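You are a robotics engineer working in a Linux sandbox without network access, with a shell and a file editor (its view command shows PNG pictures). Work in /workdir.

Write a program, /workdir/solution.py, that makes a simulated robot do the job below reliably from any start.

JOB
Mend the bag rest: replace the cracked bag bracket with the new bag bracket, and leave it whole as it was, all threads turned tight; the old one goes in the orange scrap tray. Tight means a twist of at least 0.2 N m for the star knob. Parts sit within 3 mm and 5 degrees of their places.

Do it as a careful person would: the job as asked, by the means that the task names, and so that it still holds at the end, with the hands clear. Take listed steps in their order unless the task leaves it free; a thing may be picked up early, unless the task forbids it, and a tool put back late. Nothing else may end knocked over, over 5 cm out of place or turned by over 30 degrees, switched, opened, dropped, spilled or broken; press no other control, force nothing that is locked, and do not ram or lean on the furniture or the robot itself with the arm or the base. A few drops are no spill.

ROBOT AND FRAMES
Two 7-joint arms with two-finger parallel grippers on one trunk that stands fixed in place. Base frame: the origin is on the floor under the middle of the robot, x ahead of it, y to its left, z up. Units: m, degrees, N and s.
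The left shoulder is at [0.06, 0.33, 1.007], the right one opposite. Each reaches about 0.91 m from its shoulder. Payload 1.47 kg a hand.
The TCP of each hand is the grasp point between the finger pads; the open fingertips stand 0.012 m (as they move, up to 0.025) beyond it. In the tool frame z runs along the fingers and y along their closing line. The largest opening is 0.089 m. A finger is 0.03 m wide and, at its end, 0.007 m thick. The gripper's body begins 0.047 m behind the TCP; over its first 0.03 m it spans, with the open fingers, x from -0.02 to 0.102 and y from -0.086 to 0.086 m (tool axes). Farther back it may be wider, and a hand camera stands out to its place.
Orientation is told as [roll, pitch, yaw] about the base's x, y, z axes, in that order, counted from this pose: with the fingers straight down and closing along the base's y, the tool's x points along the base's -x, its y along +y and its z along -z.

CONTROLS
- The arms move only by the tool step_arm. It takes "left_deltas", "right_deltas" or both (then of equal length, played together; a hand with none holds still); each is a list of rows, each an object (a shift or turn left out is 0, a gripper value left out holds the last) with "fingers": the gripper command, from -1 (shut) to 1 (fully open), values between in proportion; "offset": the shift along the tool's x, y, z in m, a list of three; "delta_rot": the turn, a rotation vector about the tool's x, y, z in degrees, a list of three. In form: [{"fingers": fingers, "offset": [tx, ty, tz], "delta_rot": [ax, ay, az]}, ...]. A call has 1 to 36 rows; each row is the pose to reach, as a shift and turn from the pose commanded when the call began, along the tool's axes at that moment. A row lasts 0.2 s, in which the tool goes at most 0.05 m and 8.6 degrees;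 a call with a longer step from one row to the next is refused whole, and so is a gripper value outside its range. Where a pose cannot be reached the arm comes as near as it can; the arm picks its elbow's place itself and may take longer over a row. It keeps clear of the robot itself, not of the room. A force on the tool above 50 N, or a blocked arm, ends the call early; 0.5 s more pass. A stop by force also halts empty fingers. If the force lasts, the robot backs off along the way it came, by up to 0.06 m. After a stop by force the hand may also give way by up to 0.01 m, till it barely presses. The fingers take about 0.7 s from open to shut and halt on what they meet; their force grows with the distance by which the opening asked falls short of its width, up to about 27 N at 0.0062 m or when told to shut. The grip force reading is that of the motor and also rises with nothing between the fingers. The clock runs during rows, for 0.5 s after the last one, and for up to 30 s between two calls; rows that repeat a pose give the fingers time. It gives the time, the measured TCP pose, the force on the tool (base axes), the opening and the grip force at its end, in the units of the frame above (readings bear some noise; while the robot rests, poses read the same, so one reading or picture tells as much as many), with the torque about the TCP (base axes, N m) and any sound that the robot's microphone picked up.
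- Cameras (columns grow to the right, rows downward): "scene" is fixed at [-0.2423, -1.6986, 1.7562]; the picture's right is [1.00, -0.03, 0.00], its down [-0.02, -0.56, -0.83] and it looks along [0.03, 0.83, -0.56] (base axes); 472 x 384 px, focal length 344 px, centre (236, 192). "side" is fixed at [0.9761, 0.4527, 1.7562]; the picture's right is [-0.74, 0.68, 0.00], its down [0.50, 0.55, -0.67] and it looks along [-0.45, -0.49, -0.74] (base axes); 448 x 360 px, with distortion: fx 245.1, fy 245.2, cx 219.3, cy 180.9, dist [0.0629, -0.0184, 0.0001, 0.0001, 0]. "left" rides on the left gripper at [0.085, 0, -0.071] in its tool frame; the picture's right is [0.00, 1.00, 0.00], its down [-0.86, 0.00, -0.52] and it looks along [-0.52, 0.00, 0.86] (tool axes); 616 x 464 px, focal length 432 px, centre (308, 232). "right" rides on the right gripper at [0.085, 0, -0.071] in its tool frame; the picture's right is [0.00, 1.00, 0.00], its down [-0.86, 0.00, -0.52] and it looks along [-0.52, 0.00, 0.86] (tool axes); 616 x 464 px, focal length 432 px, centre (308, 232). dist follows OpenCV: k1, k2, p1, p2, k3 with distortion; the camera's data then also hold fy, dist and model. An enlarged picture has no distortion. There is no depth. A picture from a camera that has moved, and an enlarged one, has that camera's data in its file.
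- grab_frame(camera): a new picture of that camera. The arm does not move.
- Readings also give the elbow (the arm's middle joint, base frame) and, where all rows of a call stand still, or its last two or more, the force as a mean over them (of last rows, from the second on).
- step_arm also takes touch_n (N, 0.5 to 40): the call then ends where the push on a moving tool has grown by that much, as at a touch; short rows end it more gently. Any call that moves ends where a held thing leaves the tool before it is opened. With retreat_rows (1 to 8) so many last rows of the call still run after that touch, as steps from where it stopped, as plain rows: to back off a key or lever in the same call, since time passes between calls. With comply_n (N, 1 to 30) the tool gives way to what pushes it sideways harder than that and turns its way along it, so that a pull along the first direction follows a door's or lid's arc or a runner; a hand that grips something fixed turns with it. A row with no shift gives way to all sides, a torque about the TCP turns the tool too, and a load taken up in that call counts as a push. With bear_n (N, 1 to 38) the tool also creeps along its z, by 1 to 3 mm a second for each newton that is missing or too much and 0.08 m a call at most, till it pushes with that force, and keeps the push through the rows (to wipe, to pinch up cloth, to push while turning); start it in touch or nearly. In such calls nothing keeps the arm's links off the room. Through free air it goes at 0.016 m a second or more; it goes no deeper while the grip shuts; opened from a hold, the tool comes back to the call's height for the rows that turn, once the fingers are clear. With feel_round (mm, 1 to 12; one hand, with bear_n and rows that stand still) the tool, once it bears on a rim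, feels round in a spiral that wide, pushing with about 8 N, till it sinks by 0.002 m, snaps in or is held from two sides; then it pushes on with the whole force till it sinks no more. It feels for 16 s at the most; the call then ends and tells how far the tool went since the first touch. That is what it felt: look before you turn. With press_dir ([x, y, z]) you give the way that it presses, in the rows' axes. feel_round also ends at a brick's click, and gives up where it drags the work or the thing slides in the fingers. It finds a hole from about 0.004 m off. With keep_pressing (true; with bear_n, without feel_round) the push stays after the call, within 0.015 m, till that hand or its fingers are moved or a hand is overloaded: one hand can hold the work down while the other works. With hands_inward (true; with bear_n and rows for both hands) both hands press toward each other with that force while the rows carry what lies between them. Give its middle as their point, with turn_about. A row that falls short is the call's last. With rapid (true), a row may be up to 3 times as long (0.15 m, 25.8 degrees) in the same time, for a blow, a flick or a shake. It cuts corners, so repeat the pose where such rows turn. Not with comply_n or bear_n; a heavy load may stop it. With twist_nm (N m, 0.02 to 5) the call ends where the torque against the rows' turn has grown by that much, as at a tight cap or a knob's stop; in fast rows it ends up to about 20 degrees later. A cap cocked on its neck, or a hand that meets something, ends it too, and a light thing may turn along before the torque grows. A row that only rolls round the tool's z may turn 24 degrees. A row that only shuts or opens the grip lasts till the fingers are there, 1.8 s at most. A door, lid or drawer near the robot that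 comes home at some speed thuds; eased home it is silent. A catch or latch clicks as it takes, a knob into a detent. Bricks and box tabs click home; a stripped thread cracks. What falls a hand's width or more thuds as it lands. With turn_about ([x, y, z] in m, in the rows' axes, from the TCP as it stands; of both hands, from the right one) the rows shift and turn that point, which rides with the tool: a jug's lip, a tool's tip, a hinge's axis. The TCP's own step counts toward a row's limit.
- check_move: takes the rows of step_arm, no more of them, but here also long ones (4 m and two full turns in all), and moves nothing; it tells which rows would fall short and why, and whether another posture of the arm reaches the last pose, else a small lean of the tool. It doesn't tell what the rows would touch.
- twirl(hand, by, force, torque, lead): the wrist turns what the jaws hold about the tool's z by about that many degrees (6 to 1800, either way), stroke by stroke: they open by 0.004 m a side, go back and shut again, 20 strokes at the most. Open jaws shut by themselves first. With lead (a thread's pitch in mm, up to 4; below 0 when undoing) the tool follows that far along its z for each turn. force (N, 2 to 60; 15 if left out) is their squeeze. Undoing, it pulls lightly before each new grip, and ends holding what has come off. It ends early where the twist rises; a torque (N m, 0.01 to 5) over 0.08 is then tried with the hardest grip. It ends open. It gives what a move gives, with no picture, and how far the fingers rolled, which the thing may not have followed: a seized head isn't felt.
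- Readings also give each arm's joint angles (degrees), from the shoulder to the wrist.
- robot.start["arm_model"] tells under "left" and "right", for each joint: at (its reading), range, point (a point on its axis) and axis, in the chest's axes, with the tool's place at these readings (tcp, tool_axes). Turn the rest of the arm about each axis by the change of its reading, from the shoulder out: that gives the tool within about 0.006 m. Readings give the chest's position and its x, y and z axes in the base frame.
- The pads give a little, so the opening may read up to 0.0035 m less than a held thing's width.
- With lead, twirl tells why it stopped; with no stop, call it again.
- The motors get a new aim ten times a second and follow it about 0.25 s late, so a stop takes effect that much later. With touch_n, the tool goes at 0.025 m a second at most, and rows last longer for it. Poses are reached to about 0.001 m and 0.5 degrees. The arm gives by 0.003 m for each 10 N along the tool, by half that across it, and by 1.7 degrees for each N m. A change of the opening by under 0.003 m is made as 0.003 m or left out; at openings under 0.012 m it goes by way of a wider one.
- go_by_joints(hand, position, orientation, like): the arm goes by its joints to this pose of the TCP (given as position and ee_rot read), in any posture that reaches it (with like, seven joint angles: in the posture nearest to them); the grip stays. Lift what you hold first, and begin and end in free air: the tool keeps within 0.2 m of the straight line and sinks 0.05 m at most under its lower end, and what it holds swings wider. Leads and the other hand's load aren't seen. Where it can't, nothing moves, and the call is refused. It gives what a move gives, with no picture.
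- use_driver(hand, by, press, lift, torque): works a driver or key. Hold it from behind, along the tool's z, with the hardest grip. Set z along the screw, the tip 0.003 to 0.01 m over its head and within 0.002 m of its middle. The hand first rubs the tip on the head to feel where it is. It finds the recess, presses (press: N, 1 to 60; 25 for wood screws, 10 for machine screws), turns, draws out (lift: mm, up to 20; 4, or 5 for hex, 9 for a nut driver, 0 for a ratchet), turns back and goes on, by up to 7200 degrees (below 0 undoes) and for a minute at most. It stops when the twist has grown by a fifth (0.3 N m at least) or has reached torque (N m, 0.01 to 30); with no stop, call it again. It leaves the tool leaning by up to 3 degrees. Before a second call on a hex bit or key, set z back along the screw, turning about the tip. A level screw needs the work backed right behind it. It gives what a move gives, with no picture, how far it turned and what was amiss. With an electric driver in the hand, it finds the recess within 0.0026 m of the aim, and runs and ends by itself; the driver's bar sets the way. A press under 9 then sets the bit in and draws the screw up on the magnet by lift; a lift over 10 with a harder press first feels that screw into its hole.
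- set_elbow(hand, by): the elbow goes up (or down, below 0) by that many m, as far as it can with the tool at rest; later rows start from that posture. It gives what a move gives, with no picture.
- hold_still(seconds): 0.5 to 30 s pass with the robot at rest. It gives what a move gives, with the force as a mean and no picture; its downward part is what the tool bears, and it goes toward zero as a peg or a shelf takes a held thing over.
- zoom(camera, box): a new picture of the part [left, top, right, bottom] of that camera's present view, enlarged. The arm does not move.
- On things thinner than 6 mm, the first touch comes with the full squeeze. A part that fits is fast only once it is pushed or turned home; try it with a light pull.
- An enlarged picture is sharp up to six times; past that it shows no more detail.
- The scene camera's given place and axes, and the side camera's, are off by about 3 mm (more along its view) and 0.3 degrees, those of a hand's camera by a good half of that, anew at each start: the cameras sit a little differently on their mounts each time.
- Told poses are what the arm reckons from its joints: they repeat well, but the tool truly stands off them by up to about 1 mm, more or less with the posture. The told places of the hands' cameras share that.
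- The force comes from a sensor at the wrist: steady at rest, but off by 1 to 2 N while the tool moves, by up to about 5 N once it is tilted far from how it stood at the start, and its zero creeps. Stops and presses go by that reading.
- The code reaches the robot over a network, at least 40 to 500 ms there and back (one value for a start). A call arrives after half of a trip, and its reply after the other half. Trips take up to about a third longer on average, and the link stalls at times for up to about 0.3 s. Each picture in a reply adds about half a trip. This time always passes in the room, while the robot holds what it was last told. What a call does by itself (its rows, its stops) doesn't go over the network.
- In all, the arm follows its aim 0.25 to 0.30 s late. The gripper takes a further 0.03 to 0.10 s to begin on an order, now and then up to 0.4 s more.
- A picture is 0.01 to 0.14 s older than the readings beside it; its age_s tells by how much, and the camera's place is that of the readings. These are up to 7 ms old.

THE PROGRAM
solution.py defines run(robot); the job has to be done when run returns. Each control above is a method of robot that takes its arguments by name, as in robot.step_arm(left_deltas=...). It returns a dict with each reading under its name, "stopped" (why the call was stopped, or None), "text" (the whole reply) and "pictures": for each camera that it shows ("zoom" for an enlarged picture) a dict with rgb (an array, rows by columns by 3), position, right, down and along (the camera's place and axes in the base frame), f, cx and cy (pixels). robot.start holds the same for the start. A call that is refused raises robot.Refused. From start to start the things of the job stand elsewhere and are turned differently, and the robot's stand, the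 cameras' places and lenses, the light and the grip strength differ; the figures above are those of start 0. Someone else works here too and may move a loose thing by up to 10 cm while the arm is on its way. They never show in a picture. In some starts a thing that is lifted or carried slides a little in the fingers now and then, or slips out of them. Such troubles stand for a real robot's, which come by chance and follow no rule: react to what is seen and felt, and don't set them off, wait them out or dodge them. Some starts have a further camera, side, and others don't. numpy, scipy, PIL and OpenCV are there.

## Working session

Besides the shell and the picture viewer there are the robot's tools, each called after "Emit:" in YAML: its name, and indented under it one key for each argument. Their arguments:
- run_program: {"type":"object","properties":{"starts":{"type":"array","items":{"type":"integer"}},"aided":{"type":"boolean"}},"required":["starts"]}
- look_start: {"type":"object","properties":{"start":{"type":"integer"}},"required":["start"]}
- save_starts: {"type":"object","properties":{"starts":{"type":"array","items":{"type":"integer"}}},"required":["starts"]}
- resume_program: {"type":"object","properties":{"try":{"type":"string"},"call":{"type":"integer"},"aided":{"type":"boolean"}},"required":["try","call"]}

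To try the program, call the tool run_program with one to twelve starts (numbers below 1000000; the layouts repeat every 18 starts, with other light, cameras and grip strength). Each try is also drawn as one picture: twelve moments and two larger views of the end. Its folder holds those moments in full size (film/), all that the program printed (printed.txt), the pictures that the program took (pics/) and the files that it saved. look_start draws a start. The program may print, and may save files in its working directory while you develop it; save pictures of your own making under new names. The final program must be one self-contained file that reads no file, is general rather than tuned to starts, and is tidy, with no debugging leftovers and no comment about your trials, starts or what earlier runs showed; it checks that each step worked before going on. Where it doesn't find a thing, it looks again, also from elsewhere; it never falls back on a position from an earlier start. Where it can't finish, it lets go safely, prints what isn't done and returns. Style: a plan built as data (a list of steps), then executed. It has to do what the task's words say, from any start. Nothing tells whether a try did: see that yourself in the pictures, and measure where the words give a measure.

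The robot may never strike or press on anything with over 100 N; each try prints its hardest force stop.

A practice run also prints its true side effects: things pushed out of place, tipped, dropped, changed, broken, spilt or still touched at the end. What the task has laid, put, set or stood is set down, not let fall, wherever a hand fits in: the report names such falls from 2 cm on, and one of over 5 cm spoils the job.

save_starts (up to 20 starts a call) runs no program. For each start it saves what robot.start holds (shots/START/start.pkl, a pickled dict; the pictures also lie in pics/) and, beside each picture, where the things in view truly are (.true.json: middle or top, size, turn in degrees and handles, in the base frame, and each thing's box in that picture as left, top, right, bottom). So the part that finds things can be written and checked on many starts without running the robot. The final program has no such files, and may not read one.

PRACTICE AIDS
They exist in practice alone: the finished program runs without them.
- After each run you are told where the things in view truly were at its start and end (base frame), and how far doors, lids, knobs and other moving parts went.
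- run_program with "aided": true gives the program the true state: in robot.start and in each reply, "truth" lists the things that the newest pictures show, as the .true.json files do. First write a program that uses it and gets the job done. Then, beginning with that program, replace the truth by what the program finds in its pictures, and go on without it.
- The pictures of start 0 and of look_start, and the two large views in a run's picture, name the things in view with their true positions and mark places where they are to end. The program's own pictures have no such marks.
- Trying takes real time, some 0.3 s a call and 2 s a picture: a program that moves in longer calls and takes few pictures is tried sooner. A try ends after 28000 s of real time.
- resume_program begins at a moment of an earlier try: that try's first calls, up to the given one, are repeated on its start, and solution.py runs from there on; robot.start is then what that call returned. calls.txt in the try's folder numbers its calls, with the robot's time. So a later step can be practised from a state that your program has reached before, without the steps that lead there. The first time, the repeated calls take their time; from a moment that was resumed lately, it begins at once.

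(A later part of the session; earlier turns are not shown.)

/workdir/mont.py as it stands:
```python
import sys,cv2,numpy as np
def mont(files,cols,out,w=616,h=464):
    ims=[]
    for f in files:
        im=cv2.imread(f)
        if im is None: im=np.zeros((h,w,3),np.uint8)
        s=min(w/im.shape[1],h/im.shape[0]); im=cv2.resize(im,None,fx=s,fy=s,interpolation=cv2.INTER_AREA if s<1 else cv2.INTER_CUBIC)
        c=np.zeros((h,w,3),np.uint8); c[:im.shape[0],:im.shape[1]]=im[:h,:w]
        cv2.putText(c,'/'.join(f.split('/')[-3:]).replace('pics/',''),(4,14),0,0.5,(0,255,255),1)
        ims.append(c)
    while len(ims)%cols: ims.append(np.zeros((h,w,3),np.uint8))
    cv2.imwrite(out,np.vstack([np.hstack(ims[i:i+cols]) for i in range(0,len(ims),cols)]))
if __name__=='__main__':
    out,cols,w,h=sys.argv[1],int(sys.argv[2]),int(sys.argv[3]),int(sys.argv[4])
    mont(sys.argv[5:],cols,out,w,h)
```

View /workdir/dev/m.png

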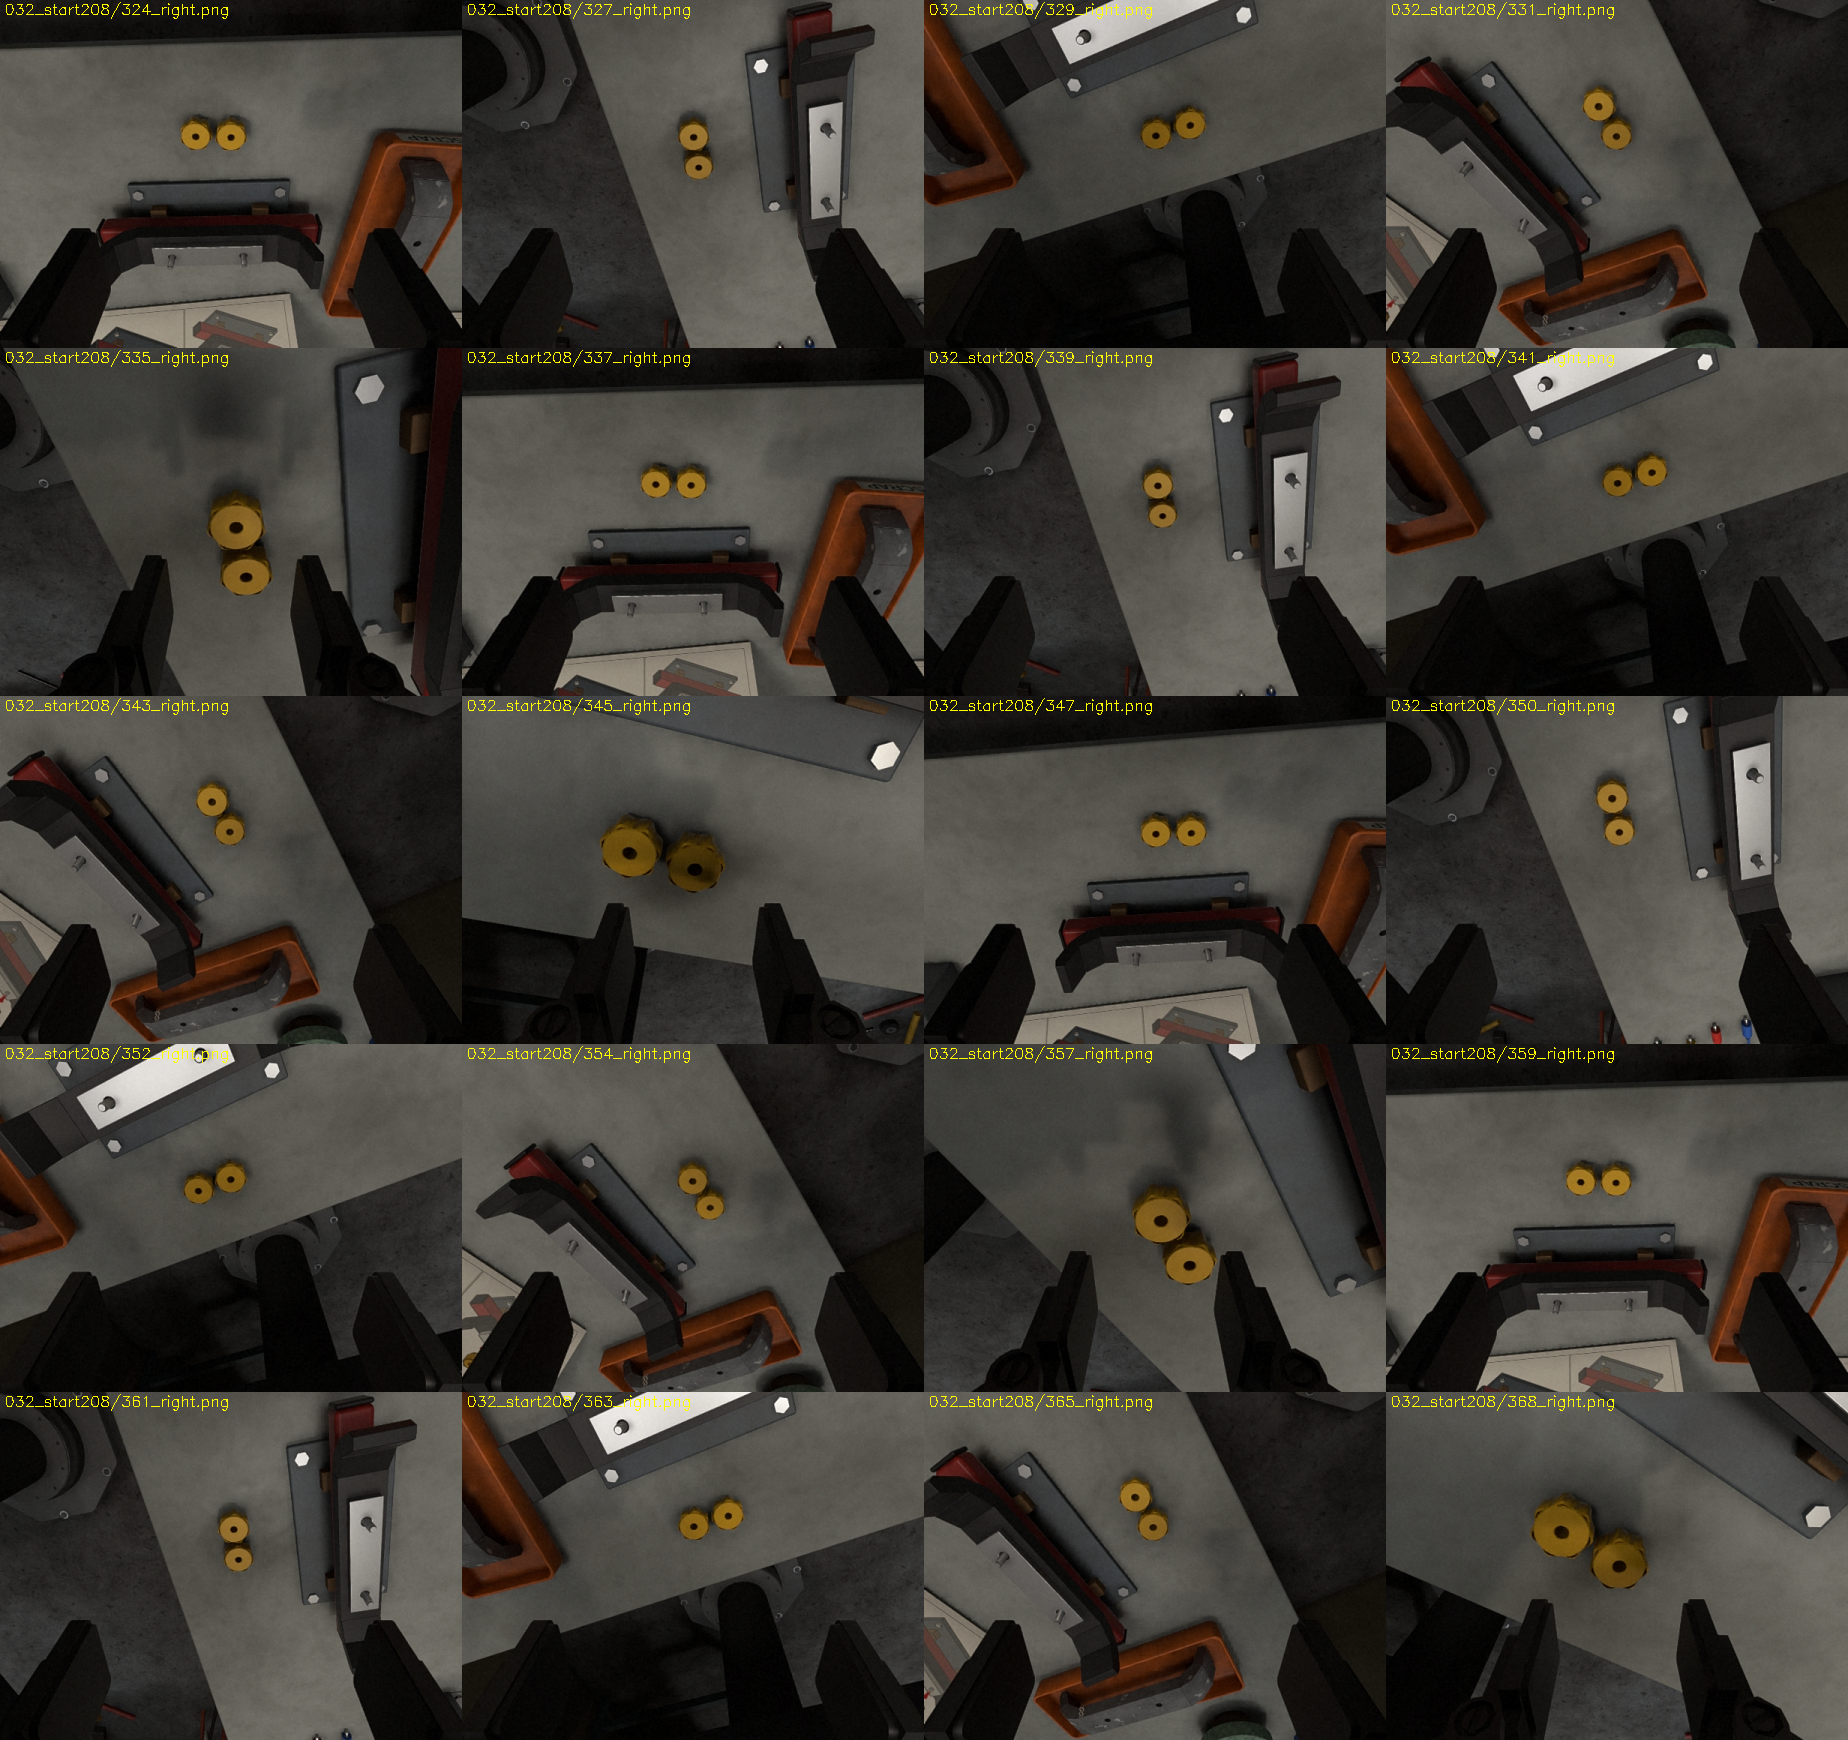

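Emit:
run_program:
  starts: [209,210,211,212,213,214,215,216,217]
  aided: false

```text
start 209: the program ran to its end; ended at 597 s after 252 calls; force stops 0; side effects: none; picture: runs/033_start209/film.png
truly, at the start (base frame, m): new bag bracket middle [0.646, -0.316, 0.765], turned 141.0 degrees; clamp plate middle [0.68, -0.075, 0.802], turned -90.0 degrees; star knob middle [0.68, -0.041, 0.815], turned -90.0 degrees; star knob middle [0.68, -0.109, 0.815], turned -90.0 degrees; cracked bag bracket middle [0.68, -0.075, 0.807], turned -90.0 degrees; scrap top [0.728, 0.161, 0.744], turned -2.0 degrees; green plug middle [0.547, -0.454, 0.746], turned 0.0 degrees; yellow plug middle [0.596, -0.46, 0.746], turned 180.0 degrees; red plug middle [0.635, -0.439, 0.746], turned 0.0 degrees
truly, at the end (base frame, m): new bag bracket middle [0.681, -0.076, 0.807], turned 90.0 degrees; clamp plate middle [0.68, -0.074, 0.802], turned -90.0 degrees; star knob middle [0.68, -0.041, 0.815], turned -125.0 degrees; star knob middle [0.68, -0.109, 0.815], turned -89.0 degrees; cracked bag bracket middle [0.731, 0.16, 0.769], turned -2.0 degrees; scrap top [0.728, 0.161, 0.744], turned -2.0 degrees; reducing bush middle [0.57, 0.375, 0.749], turned -90.0 degrees; green plug middle [0.547, -0.454, 0.746], turned 0.0 degrees; paper blotter middle [0.585, 0.46, 0.758], turned -90.0 degrees; green grinding wheel middle [0.65, 0.285, 0.78], turned -90.0 degrees; brass hand nut middle [0.645, 0.388, 0.748], turned -90.0 degrees; blotter rest middle [0.585, 0.505, 0.751], turned -90.0 degrees; round wooden prop middle [0.65, 0.285, 0.755], turned -90.0 degrees; red plug middle [0.635, -0.439, 0.746], turned 0.0 degrees; paper blotter middle [0.585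, 0.55, 0.758], turned -90.0 degrees; blue plug middle [0.679, -0.434, 0.746], turned 0.0 degrees
Done: the new bracket is fitted, both knobs are tight and the cracked bracket is in the tray.

start 210: the program ran to its end; ended at 676 s after 294 calls; force stops 0; side effects: none; picture: runs/033_start210/film.png
truly, at the start (base frame, m): new bag bracket middle [0.575, -0.097, 0.765], turned -74.0 degrees; clamp plate middle [0.68, -0.025, 0.802], turned -90.0 degrees; star knob middle [0.68, 0.009, 0.815], turned -90.0 degrees; star knob middle [0.68, -0.059, 0.815], turned -90.0 degrees; cracked bag bracket middle [0.68, -0.025, 0.807], turned -90.0 degrees; scrap top [0.669, 0.162, 0.744], turned -8.0 degrees; green plug middle [0.547, -0.404, 0.746], turned 0.0 degrees; green grinding wheel middle [0.65, 0.335, 0.78], turned -90.0 degrees; orange scrap tray middle [0.669, 0.162, 0.755], turned -8.0 degrees; round wooden prop middle [0.65, 0.335, 0.755], turned -90.0 degrees; yellow plug middle [0.597, -0.41, 0.746], turned 180.0 degrees; reducing bush middle [0.57, 0.425, 0.749], turned -90.0 degrees; red plug middle [0.635, -0.389, 0.746], turned 0.0 degrees; blue plug middle [0.679, -0.384, 0.746], turned 0.0 degrees
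truly, at the end (base frame, m): new bag bracket middle [0.68, -0.025, 0.807], turned -90.0 degrees; clamp plate middle [0.679, -0.024, 0.802], turned -91.0 degrees; star knob middle [0.68, 0.009, 0.815], turned -111.0 degrees; star knob middle [0.68, -0.059, 0.815], turned -93.0 degrees; cracked bag bracket middle [0.671, 0.162, 0.769], turned -8.0 degrees; scrap top [0.669, 0.162, 0.744], turned -8.0 degrees; green plug middle [0.547, -0.404, 0.746], turned 0.0 degrees; reducing bush middle [0.57, 0.425, 0.749], turned -90.0 degrees; green grinding wheel middle [0.65, 0.335, 0.78], turned -90.0 degrees; yellow plug middle [0.597, -0.41, 0.746], turned 180.0 degrees; red plug middle [0.635, -0.389, 0.746], turned 0.0 degrees; round wooden prop middle [0.65, 0.335, 0.755], turned -90.0 degrees; brass hand nut middle [0.645, 0.438, 0.748], turned -90.0 degrees; blue plug middle [0.679, -0.384, 0.746], turned 0.0 degrees; blotter rest middle [0.585, 0.555, 0.751], turned -90.0 degrees; orange scrap tray middle [0.669, 0.162, 0.755], turned -8.0 degrees
Trouble (unscrew the second knob): the second knob left the fingers
Trouble (put the clamp plate back): the clamp plate left the fingers
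Done: the new bracket is fitted, both knobs are tight and the cracked bracket is in the tray.

start 211: the program ran to its end; ended at 652 s after 248 calls; force stops 0; side effects: none; picture: runs/033_start211/film.png
truly, at the start (base frame, m): new bag bracket middle [0.655, -0.249, 0.765], turned -170.0 degrees; clamp plate middle [0.68, -0.075, 0.802], turned -90.0 degrees; star knob middle [0.68, -0.041, 0.815], turned -90.0 degrees; star knob middle [0.68, -0.109, 0.815], turned -90.0 degrees; cracked bag bracket middle [0.68, -0.075, 0.807], turned -90.0 degrees; scrap top [0.66, 0.146, 0.744], turned 4.0 degrees; green plug middle [0.547, -0.454, 0.746], turned 0.0 degrees; orange scrap tray middle [0.66, 0.146, 0.755], turned 4.0 degrees
truly, at the end (base frame, m): new bag bracket middle [0.681, -0.076, 0.807], turned -90.0 degrees; clamp plate middle [0.681, -0.074, 0.802], turned -90.0 degrees; star knob middle [0.68, -0.041, 0.815], turned -124.0 degrees; star knob middle [0.68, -0.109, 0.815], turned -150.0 degrees; cracked bag bracket middle [0.659, 0.146, 0.769], turned -176.0 degrees; scrap top [0.66, 0.146, 0.744], turned 4.0 degrees; green plug middle [0.547, -0.454, 0.746], turned 0.0 degrees; paper blotter middle [0.585, 0.46, 0.758], turned -90.0 degrees; green grinding wheel middle [0.65, 0.285, 0.78], turned -90.0 degrees; yellow plug middle [0.596, -0.46, 0.746], turned 180.0 degrees; blotter rest middle [0.585, 0.505, 0.751], turned -90.0 degrees; red plug middle [0.635, -0.439, 0.746], turned 0.0 degrees; blue plug middle [0.679, -0.434, 0.746], turned 0.0 degrees; orange scrap tray middle [0.66, 0.146, 0.755], turned 4.0 degrees
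Done: the new bracket is fitted, both knobs are tight and the cracked bracket is in the tray.

start 212: the program ran to its end; ended at 637 s after 241 calls; force stops 0; side effects: none; picture: runs/033_start212/film.png
truly, at the start (base frame, m): new bag bracket middle [0.602, -0.263, 0.765], turned -82.0 degrees; clamp plate middle [0.68, -0.125, 0.802], turned -90.0 degrees; star knob middle [0.68, -0.091, 0.815], turned -90.0 degrees; star knob middle [0.68, -0.159, 0.815], turned -90.0 degrees; cracked bag bracket middle [0.68, -0.125, 0.807], turned -90.0 degrees; scrap top [0.742, 0.063, 0.744], turned -7.0 degrees; green plug middle [0.547, -0.504, 0.746], turned 0.0 degrees; yellow plug middle [0.596, -0.51, 0.746], turned 180.0 degrees; red plug middle [0.635, -0.489, 0.746], turned 0.0 degrees; blue plug middle [0.679, -0.484, 0.746], turned 0.0 degrees; green grinding wheel middle [0.65, 0.235, 0.78], turned -90.0 degrees
truly, at the end (base frame, m): new bag bracket middle [0.681, -0.125, 0.807], turned -90.0 degrees; clamp plate middle [0.68, -0.125, 0.802], turned -90.0 degrees; star knob middle [0.68, -0.091, 0.815], turned -96.0 degrees; star knob middle [0.68, -0.159, 0.815], turned -143.0 degrees; cracked bag bracket middle [0.741, 0.064, 0.769], turned 173.0 degrees; scrap top [0.742, 0.063, 0.744], turned -7.0 degrees; reducing bush middle [0.57, 0.325, 0.749], turned -90.0 degrees; paper blotter middle [0.585, 0.41, 0.758], turned -90.0 degrees; green plug middle [0.547, -0.504, 0.746], turned 0.0 degrees; blotter rest middle [0.585, 0.455, 0.751], turned -90.0 degrees; paper blotter middle [0.585, 0.5, 0.758], turned -90.0 degrees; green grinding wheel middle [0.65, 0.235, 0.78], turned -90.0 degrees; brass hand nut middle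 [0.645, 0.338, 0.748], turned -90.0 degrees; yellow plug middle [0.596, -0.51, 0.746], turned 180.0 degrees; round wooden prop middle [0.65, 0.235, 0.755], turned -90.0 degrees; wheel flange middle [0.635, 0.575, 0.747], turned -90.0 degrees
Done: the new bracket is fitted, both knobs are tight and the cracked bracket is in the tray.

start 213: the program ran to its end; ended at 593 s after 266 calls; force stops 0; side effects: none; picture: runs/033_start213/film.png
truly, at the start (base frame, m): new bag bracket middle [0.794, -0.039, 0.765], turned -101.0 degrees; clamp plate middle [0.68, 0.025, 0.802], turned -90.0 degrees; star knob middle [0.68, 0.059, 0.815], turned -90.0 degrees; star knob middle [0.68, -0.009, 0.815], turned -90.0 degrees; cracked bag bracket middle [0.68, 0.025, 0.807], turned -90.0 degrees; scrap top [0.68, 0.228, 0.744], turned -6.0 degrees; green grinding wheel middle [0.65, 0.385, 0.78], turned -90.0 degrees; orange scrap tray middle [0.68, 0.228, 0.755], turned -6.0 degrees; round wooden prop middle [0.65, 0.385, 0.755], turned -90.0 degrees; reducing bush middle [0.57, 0.475, 0.749], turned -90.0 degrees; green plug middle [0.547, -0.354, 0.746], turned 0.0 degrees
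truly, at the end (base frame, m): new bag bracket middle [0.68, 0.024, 0.807], turned -90.0 degrees; clamp plate middle [0.681, 0.024, 0.802], turned -90.0 degrees; star knob middle [0.68, 0.059, 0.815], turned -176.0 degrees; star knob middle [0.68, -0.009, 0.815], turned -108.0 degrees; cracked bag bracket middle [0.682, 0.228, 0.769], turned -6.0 degrees; scrap top [0.68, 0.228, 0.744], turned -6.0 degrees; green plug middle [0.547, -0.354, 0.746], turned 0.0 degrees; yellow plug middle [0.597, -0.36, 0.746], turned 180.0 degrees; green grinding wheel middle [0.65, 0.385, 0.78], turned -90.0 degrees; reducing bush middle [0.57, 0.475, 0.749], turned -90.0 degrees; red plug middle [0.635, -0.339, 0.746], turned 0.0 degrees; round wooden prop middle [0.65, 0.385, 0.755], turned -90.0 degrees; paper blotter middle [0.585, 0.56, 0.758], turned -90.0 degrees; blue plug middle [0.679, -0.334, 0.746], turned 0.0 degrees; brass hand nut middle [0.645, 0.488, 0.748], turned -90.0 degrees; orange scrap tray middle [0.68, 0.228, 0.755], turned -6.0 degrees
Done: the new bracket is fitted, both knobs are tight and the cracked bracket is in the tray.

start 214: the program ran to its end; ended at 618 s after 263 calls; force stops 0; side effects: none; picture: runs/033_start214/film.png
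truly, at the start (base frame, m): new bag bracket middle [0.575, -0.249, 0.765], turned 92.0 degrees; clamp plate middle [0.68, -0.075, 0.802], turned -90.0 degrees; star knob middle [0.68, -0.041, 0.815], turned -90.0 degrees; star knob middle [0.68, -0.109, 0.815], turned -90.0 degrees; cracked bag bracket middle [0.68, -0.075, 0.807], turned -90.0 degrees; scrap top [0.676, 0.109, 0.744], turned -5.0 degrees; green plug middle [0.547, -0.454, 0.746], turned 0.0 degrees; green grinding wheel middle [0.65, 0.285, 0.78], turned -90.0 degrees
truly, at the end (base frame, m): new bag bracket middle [0.681, -0.075, 0.807], turned 90.0 degrees; clamp plate middle [0.681, -0.074, 0.802], turned -90.0 degrees; star knob middle [0.68, -0.041, 0.815], turned -157.0 degrees; star knob middle [0.68, -0.109, 0.815], turned -144.0 degrees; cracked bag bracket middle [0.675, 0.109, 0.769], turned 175.0 degrees; scrap top [0.676, 0.109, 0.744], turned -5.0 degrees; reducing bush middle [0.57, 0.375, 0.749], turned -90.0 degrees; green plug middle [0.547, -0.454, 0.746], turned 0.0 degrees; paper blotter middle [0.585, 0.46, 0.758], turned -90.0 degrees; green grinding wheel middle [0.65, 0.285, 0.78], turned -90.0 degrees; yellow plug middle [0.596, -0.46, 0.746], turned 180.0 degrees; brass hand nut middle [0.645, 0.388, 0.748], turned -90.0 degrees; blotter rest middle [0.585, 0.505, 0.751], turned -90.0 degrees; round wooden prop middle [0.65, 0.285, 0.755], turned -90.0 degrees; red plug middle [0.635, -0.439, 0.746], turned 0.0 degrees; paper blotter middle [0.585, 0.55, 0.758], turned -90.0 degrees
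Done: the new bracket is fitted, both knobs are tight and the cracked bracket is in the tray.

start 215: the program ran to its end; ended at 640 s after 273 calls; force stops 0; side effects: none; picture: runs/033_start215/film.png
truly, at the start (base frame, m): new bag bracket middle [0.795, -0.087, 0.765], turned 92.0 degrees; clamp plate middle [0.68, -0.025, 0.802], turned -90.0 degrees; star knob middle [0.68, 0.009, 0.815], turned -90.0 degrees; star knob middle [0.68, -0.059, 0.815], turned -90.0 degrees; cracked bag bracket middle [0.68, -0.025, 0.807], turned -90.0 degrees; scrap top [0.684, 0.187, 0.744], turned 4.0 degrees; green plug middle [0.547, -0.404, 0.746], turned 0.0 degrees; yellow plug middle [0.597, -0.41, 0.746], turned 180.0 degrees; red plug middle [0.635, -0.389, 0.746], turned 0.0 degrees; green grinding wheel middle [0.65, 0.335, 0.78], turned -90.0 degrees; orange scrap tray middle [0.684, 0.187, 0.755], turned 4.0 degrees; round wooden prop middle [0.65, 0.335, 0.755], turned -90.0 degrees; blue plug middle [0.679, -0.384, 0.746], turned 0.0 degrees; reducing bush middle [0.57, 0.425, 0.749], turned -90.0 degrees
truly, at the end (base frame, m): new bag bracket middle [0.68, -0.024, 0.807], turned 90.0 degrees; clamp plate middle [0.68, -0.026, 0.802], turned -90.0 degrees; star knob middle [0.68, 0.009, 0.815], turned -100.0 degrees; star knob middle [0.68, -0.059, 0.815], turned -92.0 degrees; cracked bag bracket middle [0.686, 0.188, 0.769], turned 4.0 degrees; scrap top [0.684, 0.187, 0.744], turned 4.0 degrees; green plug middle [0.547, -0.404, 0.746], turned 0.0 degrees; reducing bush middle [0.57, 0.425, 0.749], turned -90.0 degrees; green grinding wheel middle [0.65, 0.335, 0.78], turned -90.0 degrees; yellow plug middle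 [0.597, -0.41, 0.746], turned 180.0 degrees; paper blotter middle [0.585, 0.51, 0.758], turned -90.0 degrees; red plug middle [0.635, -0.389, 0.746], turned 0.0 degrees; round wooden prop middle [0.65, 0.335, 0.755], turned -90.0 degrees; brass hand nut middle [0.645, 0.438, 0.748], turned -90.0 degrees; blue plug middle [0.679, -0.384, 0.746], turned 0.0 degrees; blotter rest middle [0.585, 0.555, 0.751], turned -90.0 degrees
Done: the new bracket is fitted, both knobs are tight and the cracked bracket is in the tray.

start 216: the program ran to its end; ended at 681 s after 256 calls; force stops 0; side effects: none; picture: runs/033_start216/film.png
truly, at the start (base frame, m): new bag bracket middle [0.675, -0.178, 0.765], turned 13.0 degrees; clamp plate middle [0.68, 0.025, 0.802], turned -90.0 degrees; star knob middle [0.68, 0.059, 0.815], turned -90.0 degrees; star knob middle [0.68, -0.009, 0.815], turned -90.0 degrees; cracked bag bracket middle [0.68, 0.025, 0.807], turned -90.0 degrees; scrap top [0.676, 0.224, 0.744], turned 3.0 degrees; green plug middle [0.547, -0.354, 0.746], turned 0.0 degrees; yellow plug middle [0.597, -0.36, 0.746], turned 180.0 degrees; orange scrap tray middle [0.676, 0.224, 0.755], turned 3.0 degrees; red plug middle [0.635, -0.339, 0.746], turned 0.0 degrees; green grinding wheel middle [0.65, 0.385, 0.78], turned -90.0 degrees; blue plug middle [0.679, -0.334, 0.746], turned 0.0 degrees; round wooden prop middle [0.65, 0.385, 0.755], turned -90.0 degrees; reducing bush middle [0.57, 0.475, 0.749], turned -90.0 degrees
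truly, at the end (base frame, m): new bag bracket middle [0.68, 0.024, 0.807], turned 90.0 degrees; clamp plate middle [0.68, 0.024, 0.802], turned -90.0 degrees; star knob middle [0.68, 0.059, 0.815], turned -112.0 degrees; star knob middle [0.68, -0.009, 0.815], turned -109.0 degrees; cracked bag bracket middle [0.678, 0.224, 0.769], turned 3.0 degrees; scrap top [0.676, 0.224, 0.744], turned 3.0 degrees; green plug middle [0.547, -0.354, 0.746], turned 0.0 degrees; yellow plug middle [0.597, -0.36, 0.746], turned 180.0 degrees; green grinding wheel middle [0.65, 0.385, 0.78], turned -90.0 degrees; reducing bush middle [0.57, 0.475, 0.749], turned -90.0 degrees; red plug middle [0.635, -0.339, 0.746], turned 0.0 degrees; round wooden prop middle [0.65, 0.385, 0.755], turned -90.0 degrees; paper blotter middle [0.585, 0.56, 0.758], turned -90.0 degrees; blue plug middle [0.679, -0.334, 0.746], turned 0.0 degrees; brass hand nut middle [0.645, 0.488, 0.748], turned -90.0 degrees; orange scrap tray middle [0.676, 0.224, 0.755], turned 3.0 degrees
Done: the new bracket is fitted, both knobs are tight and the cracked bracket is in the tray.

start 217: the program ran to its end; ended at 719 s after 321 calls; force stops 0; side effects: none; picture: runs/033_start217/film.png
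truly, at the start (base frame, m): new bag bracket middle [0.705, -0.345, 0.765], turned 168.0 degrees; clamp plate middle [0.73, -0.125, 0.802], turned -90.0 degrees; star knob middle [0.73, -0.091, 0.815], turned -90.0 degrees; star knob middle [0.73, -0.159, 0.815], turned -90.0 degrees; cracked bag bracket middle [0.73, -0.125, 0.807], turned -90.0 degrees; scrap top [0.71, 0.066, 0.744], turned -8.0 degrees; green grinding wheel middle [0.7, 0.235, 0.78], turned -90.0 degrees; reducing bush middle [0.62, 0.325, 0.749], turned -90.0 degrees; round wooden prop middle [0.7, 0.235, 0.755], turned -90.0 degrees; orange scrap tray middle [0.71, 0.066, 0.755], turned -8.0 degrees; brass hand nut middle [0.695, 0.338, 0.748], turned -90.0 degrees; paper blotter middle [0.635, 0.41, 0.758], turned -90.0 degrees
truly, at the end (base frame, m): new bag bracket middle [0.705, -0.345, 0.765], turned 168.0 degrees; clamp plate middle [0.653, -0.413, 0.744], turned 180.0 degrees; star knob middle [0.632, -0.192, 0.749], turned -103.0 degrees; cracked bag bracket middle [0.73, -0.126, 0.807], turned -90.0 degrees; scrap top [0.71, 0.066, 0.744], turned -8.0 degrees; reducing bush middle [0.62, 0.325, 0.749], turned -90.0 degrees; paper blotter middle [0.635, 0.41, 0.758], turned -90.0 degrees; green plug middle [0.597, -0.504, 0.746], turned 0.0 degrees; blotter rest middle [0.635, 0.455, 0.751], turned -90.0 degrees; paper blotter middle [0.635, 0.5, 0.758], turned -90.0 degrees; green grinding wheel middle [0.7, 0.235, 0.78], turned -90.0 degrees; brass hand nut middle [0.695, 0.338, 0.748], turned -90.0 degrees; yellow plug middle [0.646, -0.511, 0.746], turned 180.0 degrees; round wooden prop middle [0.7, 0.235, 0.755], turned -90.0 degrees; red plug middle [0.685, -0.489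, 0.746], turned 0.0 degrees
Trouble (lay the cracked bracket in the scrap tray): the tray is not where it was
Trouble (lay the cracked bracket in the scrap tray): the tray is not where it was
Trouble (lay the cracked bracket in the scrap tray): the tray is not where it was
Trouble (lay the cracked bracket in the scrap tray): the tray is not where it was
Trouble (lay the cracked bracket in the scrap tray): the tray is not where it was
Trouble (lay the cracked bracket in the scrap tray): the cracked bracket left the fingers
Trouble (lay the cracked bracket in the scrap tray): the cracked bracket is not to be seen
Trouble (lay the cracked bracket in the scrap tray): the cracked bracket is not to be seen
Not done: lay the cracked bracket in the scrap tray; fit the new bracket; put the clamp plate back; screw the first knob tight; screw the second knob tight
```

```bash
cd /workdir; P=runs/033_start217/pics; ls $P/*.png | xargs -n1 basename | tr '\n' ' '; cat $P/$(ls $P | grep json | tail -1)
```

```text
000_left.png 000_right.png 000_scene.png 000_side.png 006_left.png 010_right.png 014_right.png 017_right.png 019_right.png 021_right.png 060_right.png 094_right.png 106_right.png 112_right.png 124_right.png 125_right.png 129_right.png 136_right.png 141_left.png 153_right.png 154_right.png 158_right.png 165_right.png 169_left.png 180_right.png 181_right.png 185_right.png 192_right.png 196_left.png 210_right.png 211_right.png 216_right.png 221_right.png 224_right.png 229_left.png 241_right.png 242_right.png 246_right.png 255_right.png 259_left.png 276_right.png 278_right.png 281_right.png 283_right.png 289_left.png 293_right.png 297_left.png 301_right.png 306_left.png 310_right.png 315_left.png 319_right.png 324_right.png 326_right.png 328_right.png 330_right.png 336_left.png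 340_right.png 344_left.png 349_right.png 353_left.png 357_right.png 362_left.png 366_right.png {"position": [0.4692, -0.4015, 1.1808], "right": [0.2755, 0.9613, -0.0012], "down": [0.8254, -0.2358, 0.513], "along": [0.4929, -0.1423, -0.8584], "f": 431.6, "cx": 308.0, "cy": 232.0, "age_s": 0.038}
```

```bash
cd /workdir && P=runs/033_start217/pics; python mont.py dev/m.png 4 462 348 $(for n in 006_left 010_right 124_right 125_right 129_right 136_right 141_left 153_right 154_right 241_right 242_right 259_left 276_right 278_right 281_right 283_right; do echo $P/${n}.png; done)
```

```text
(no output)
```

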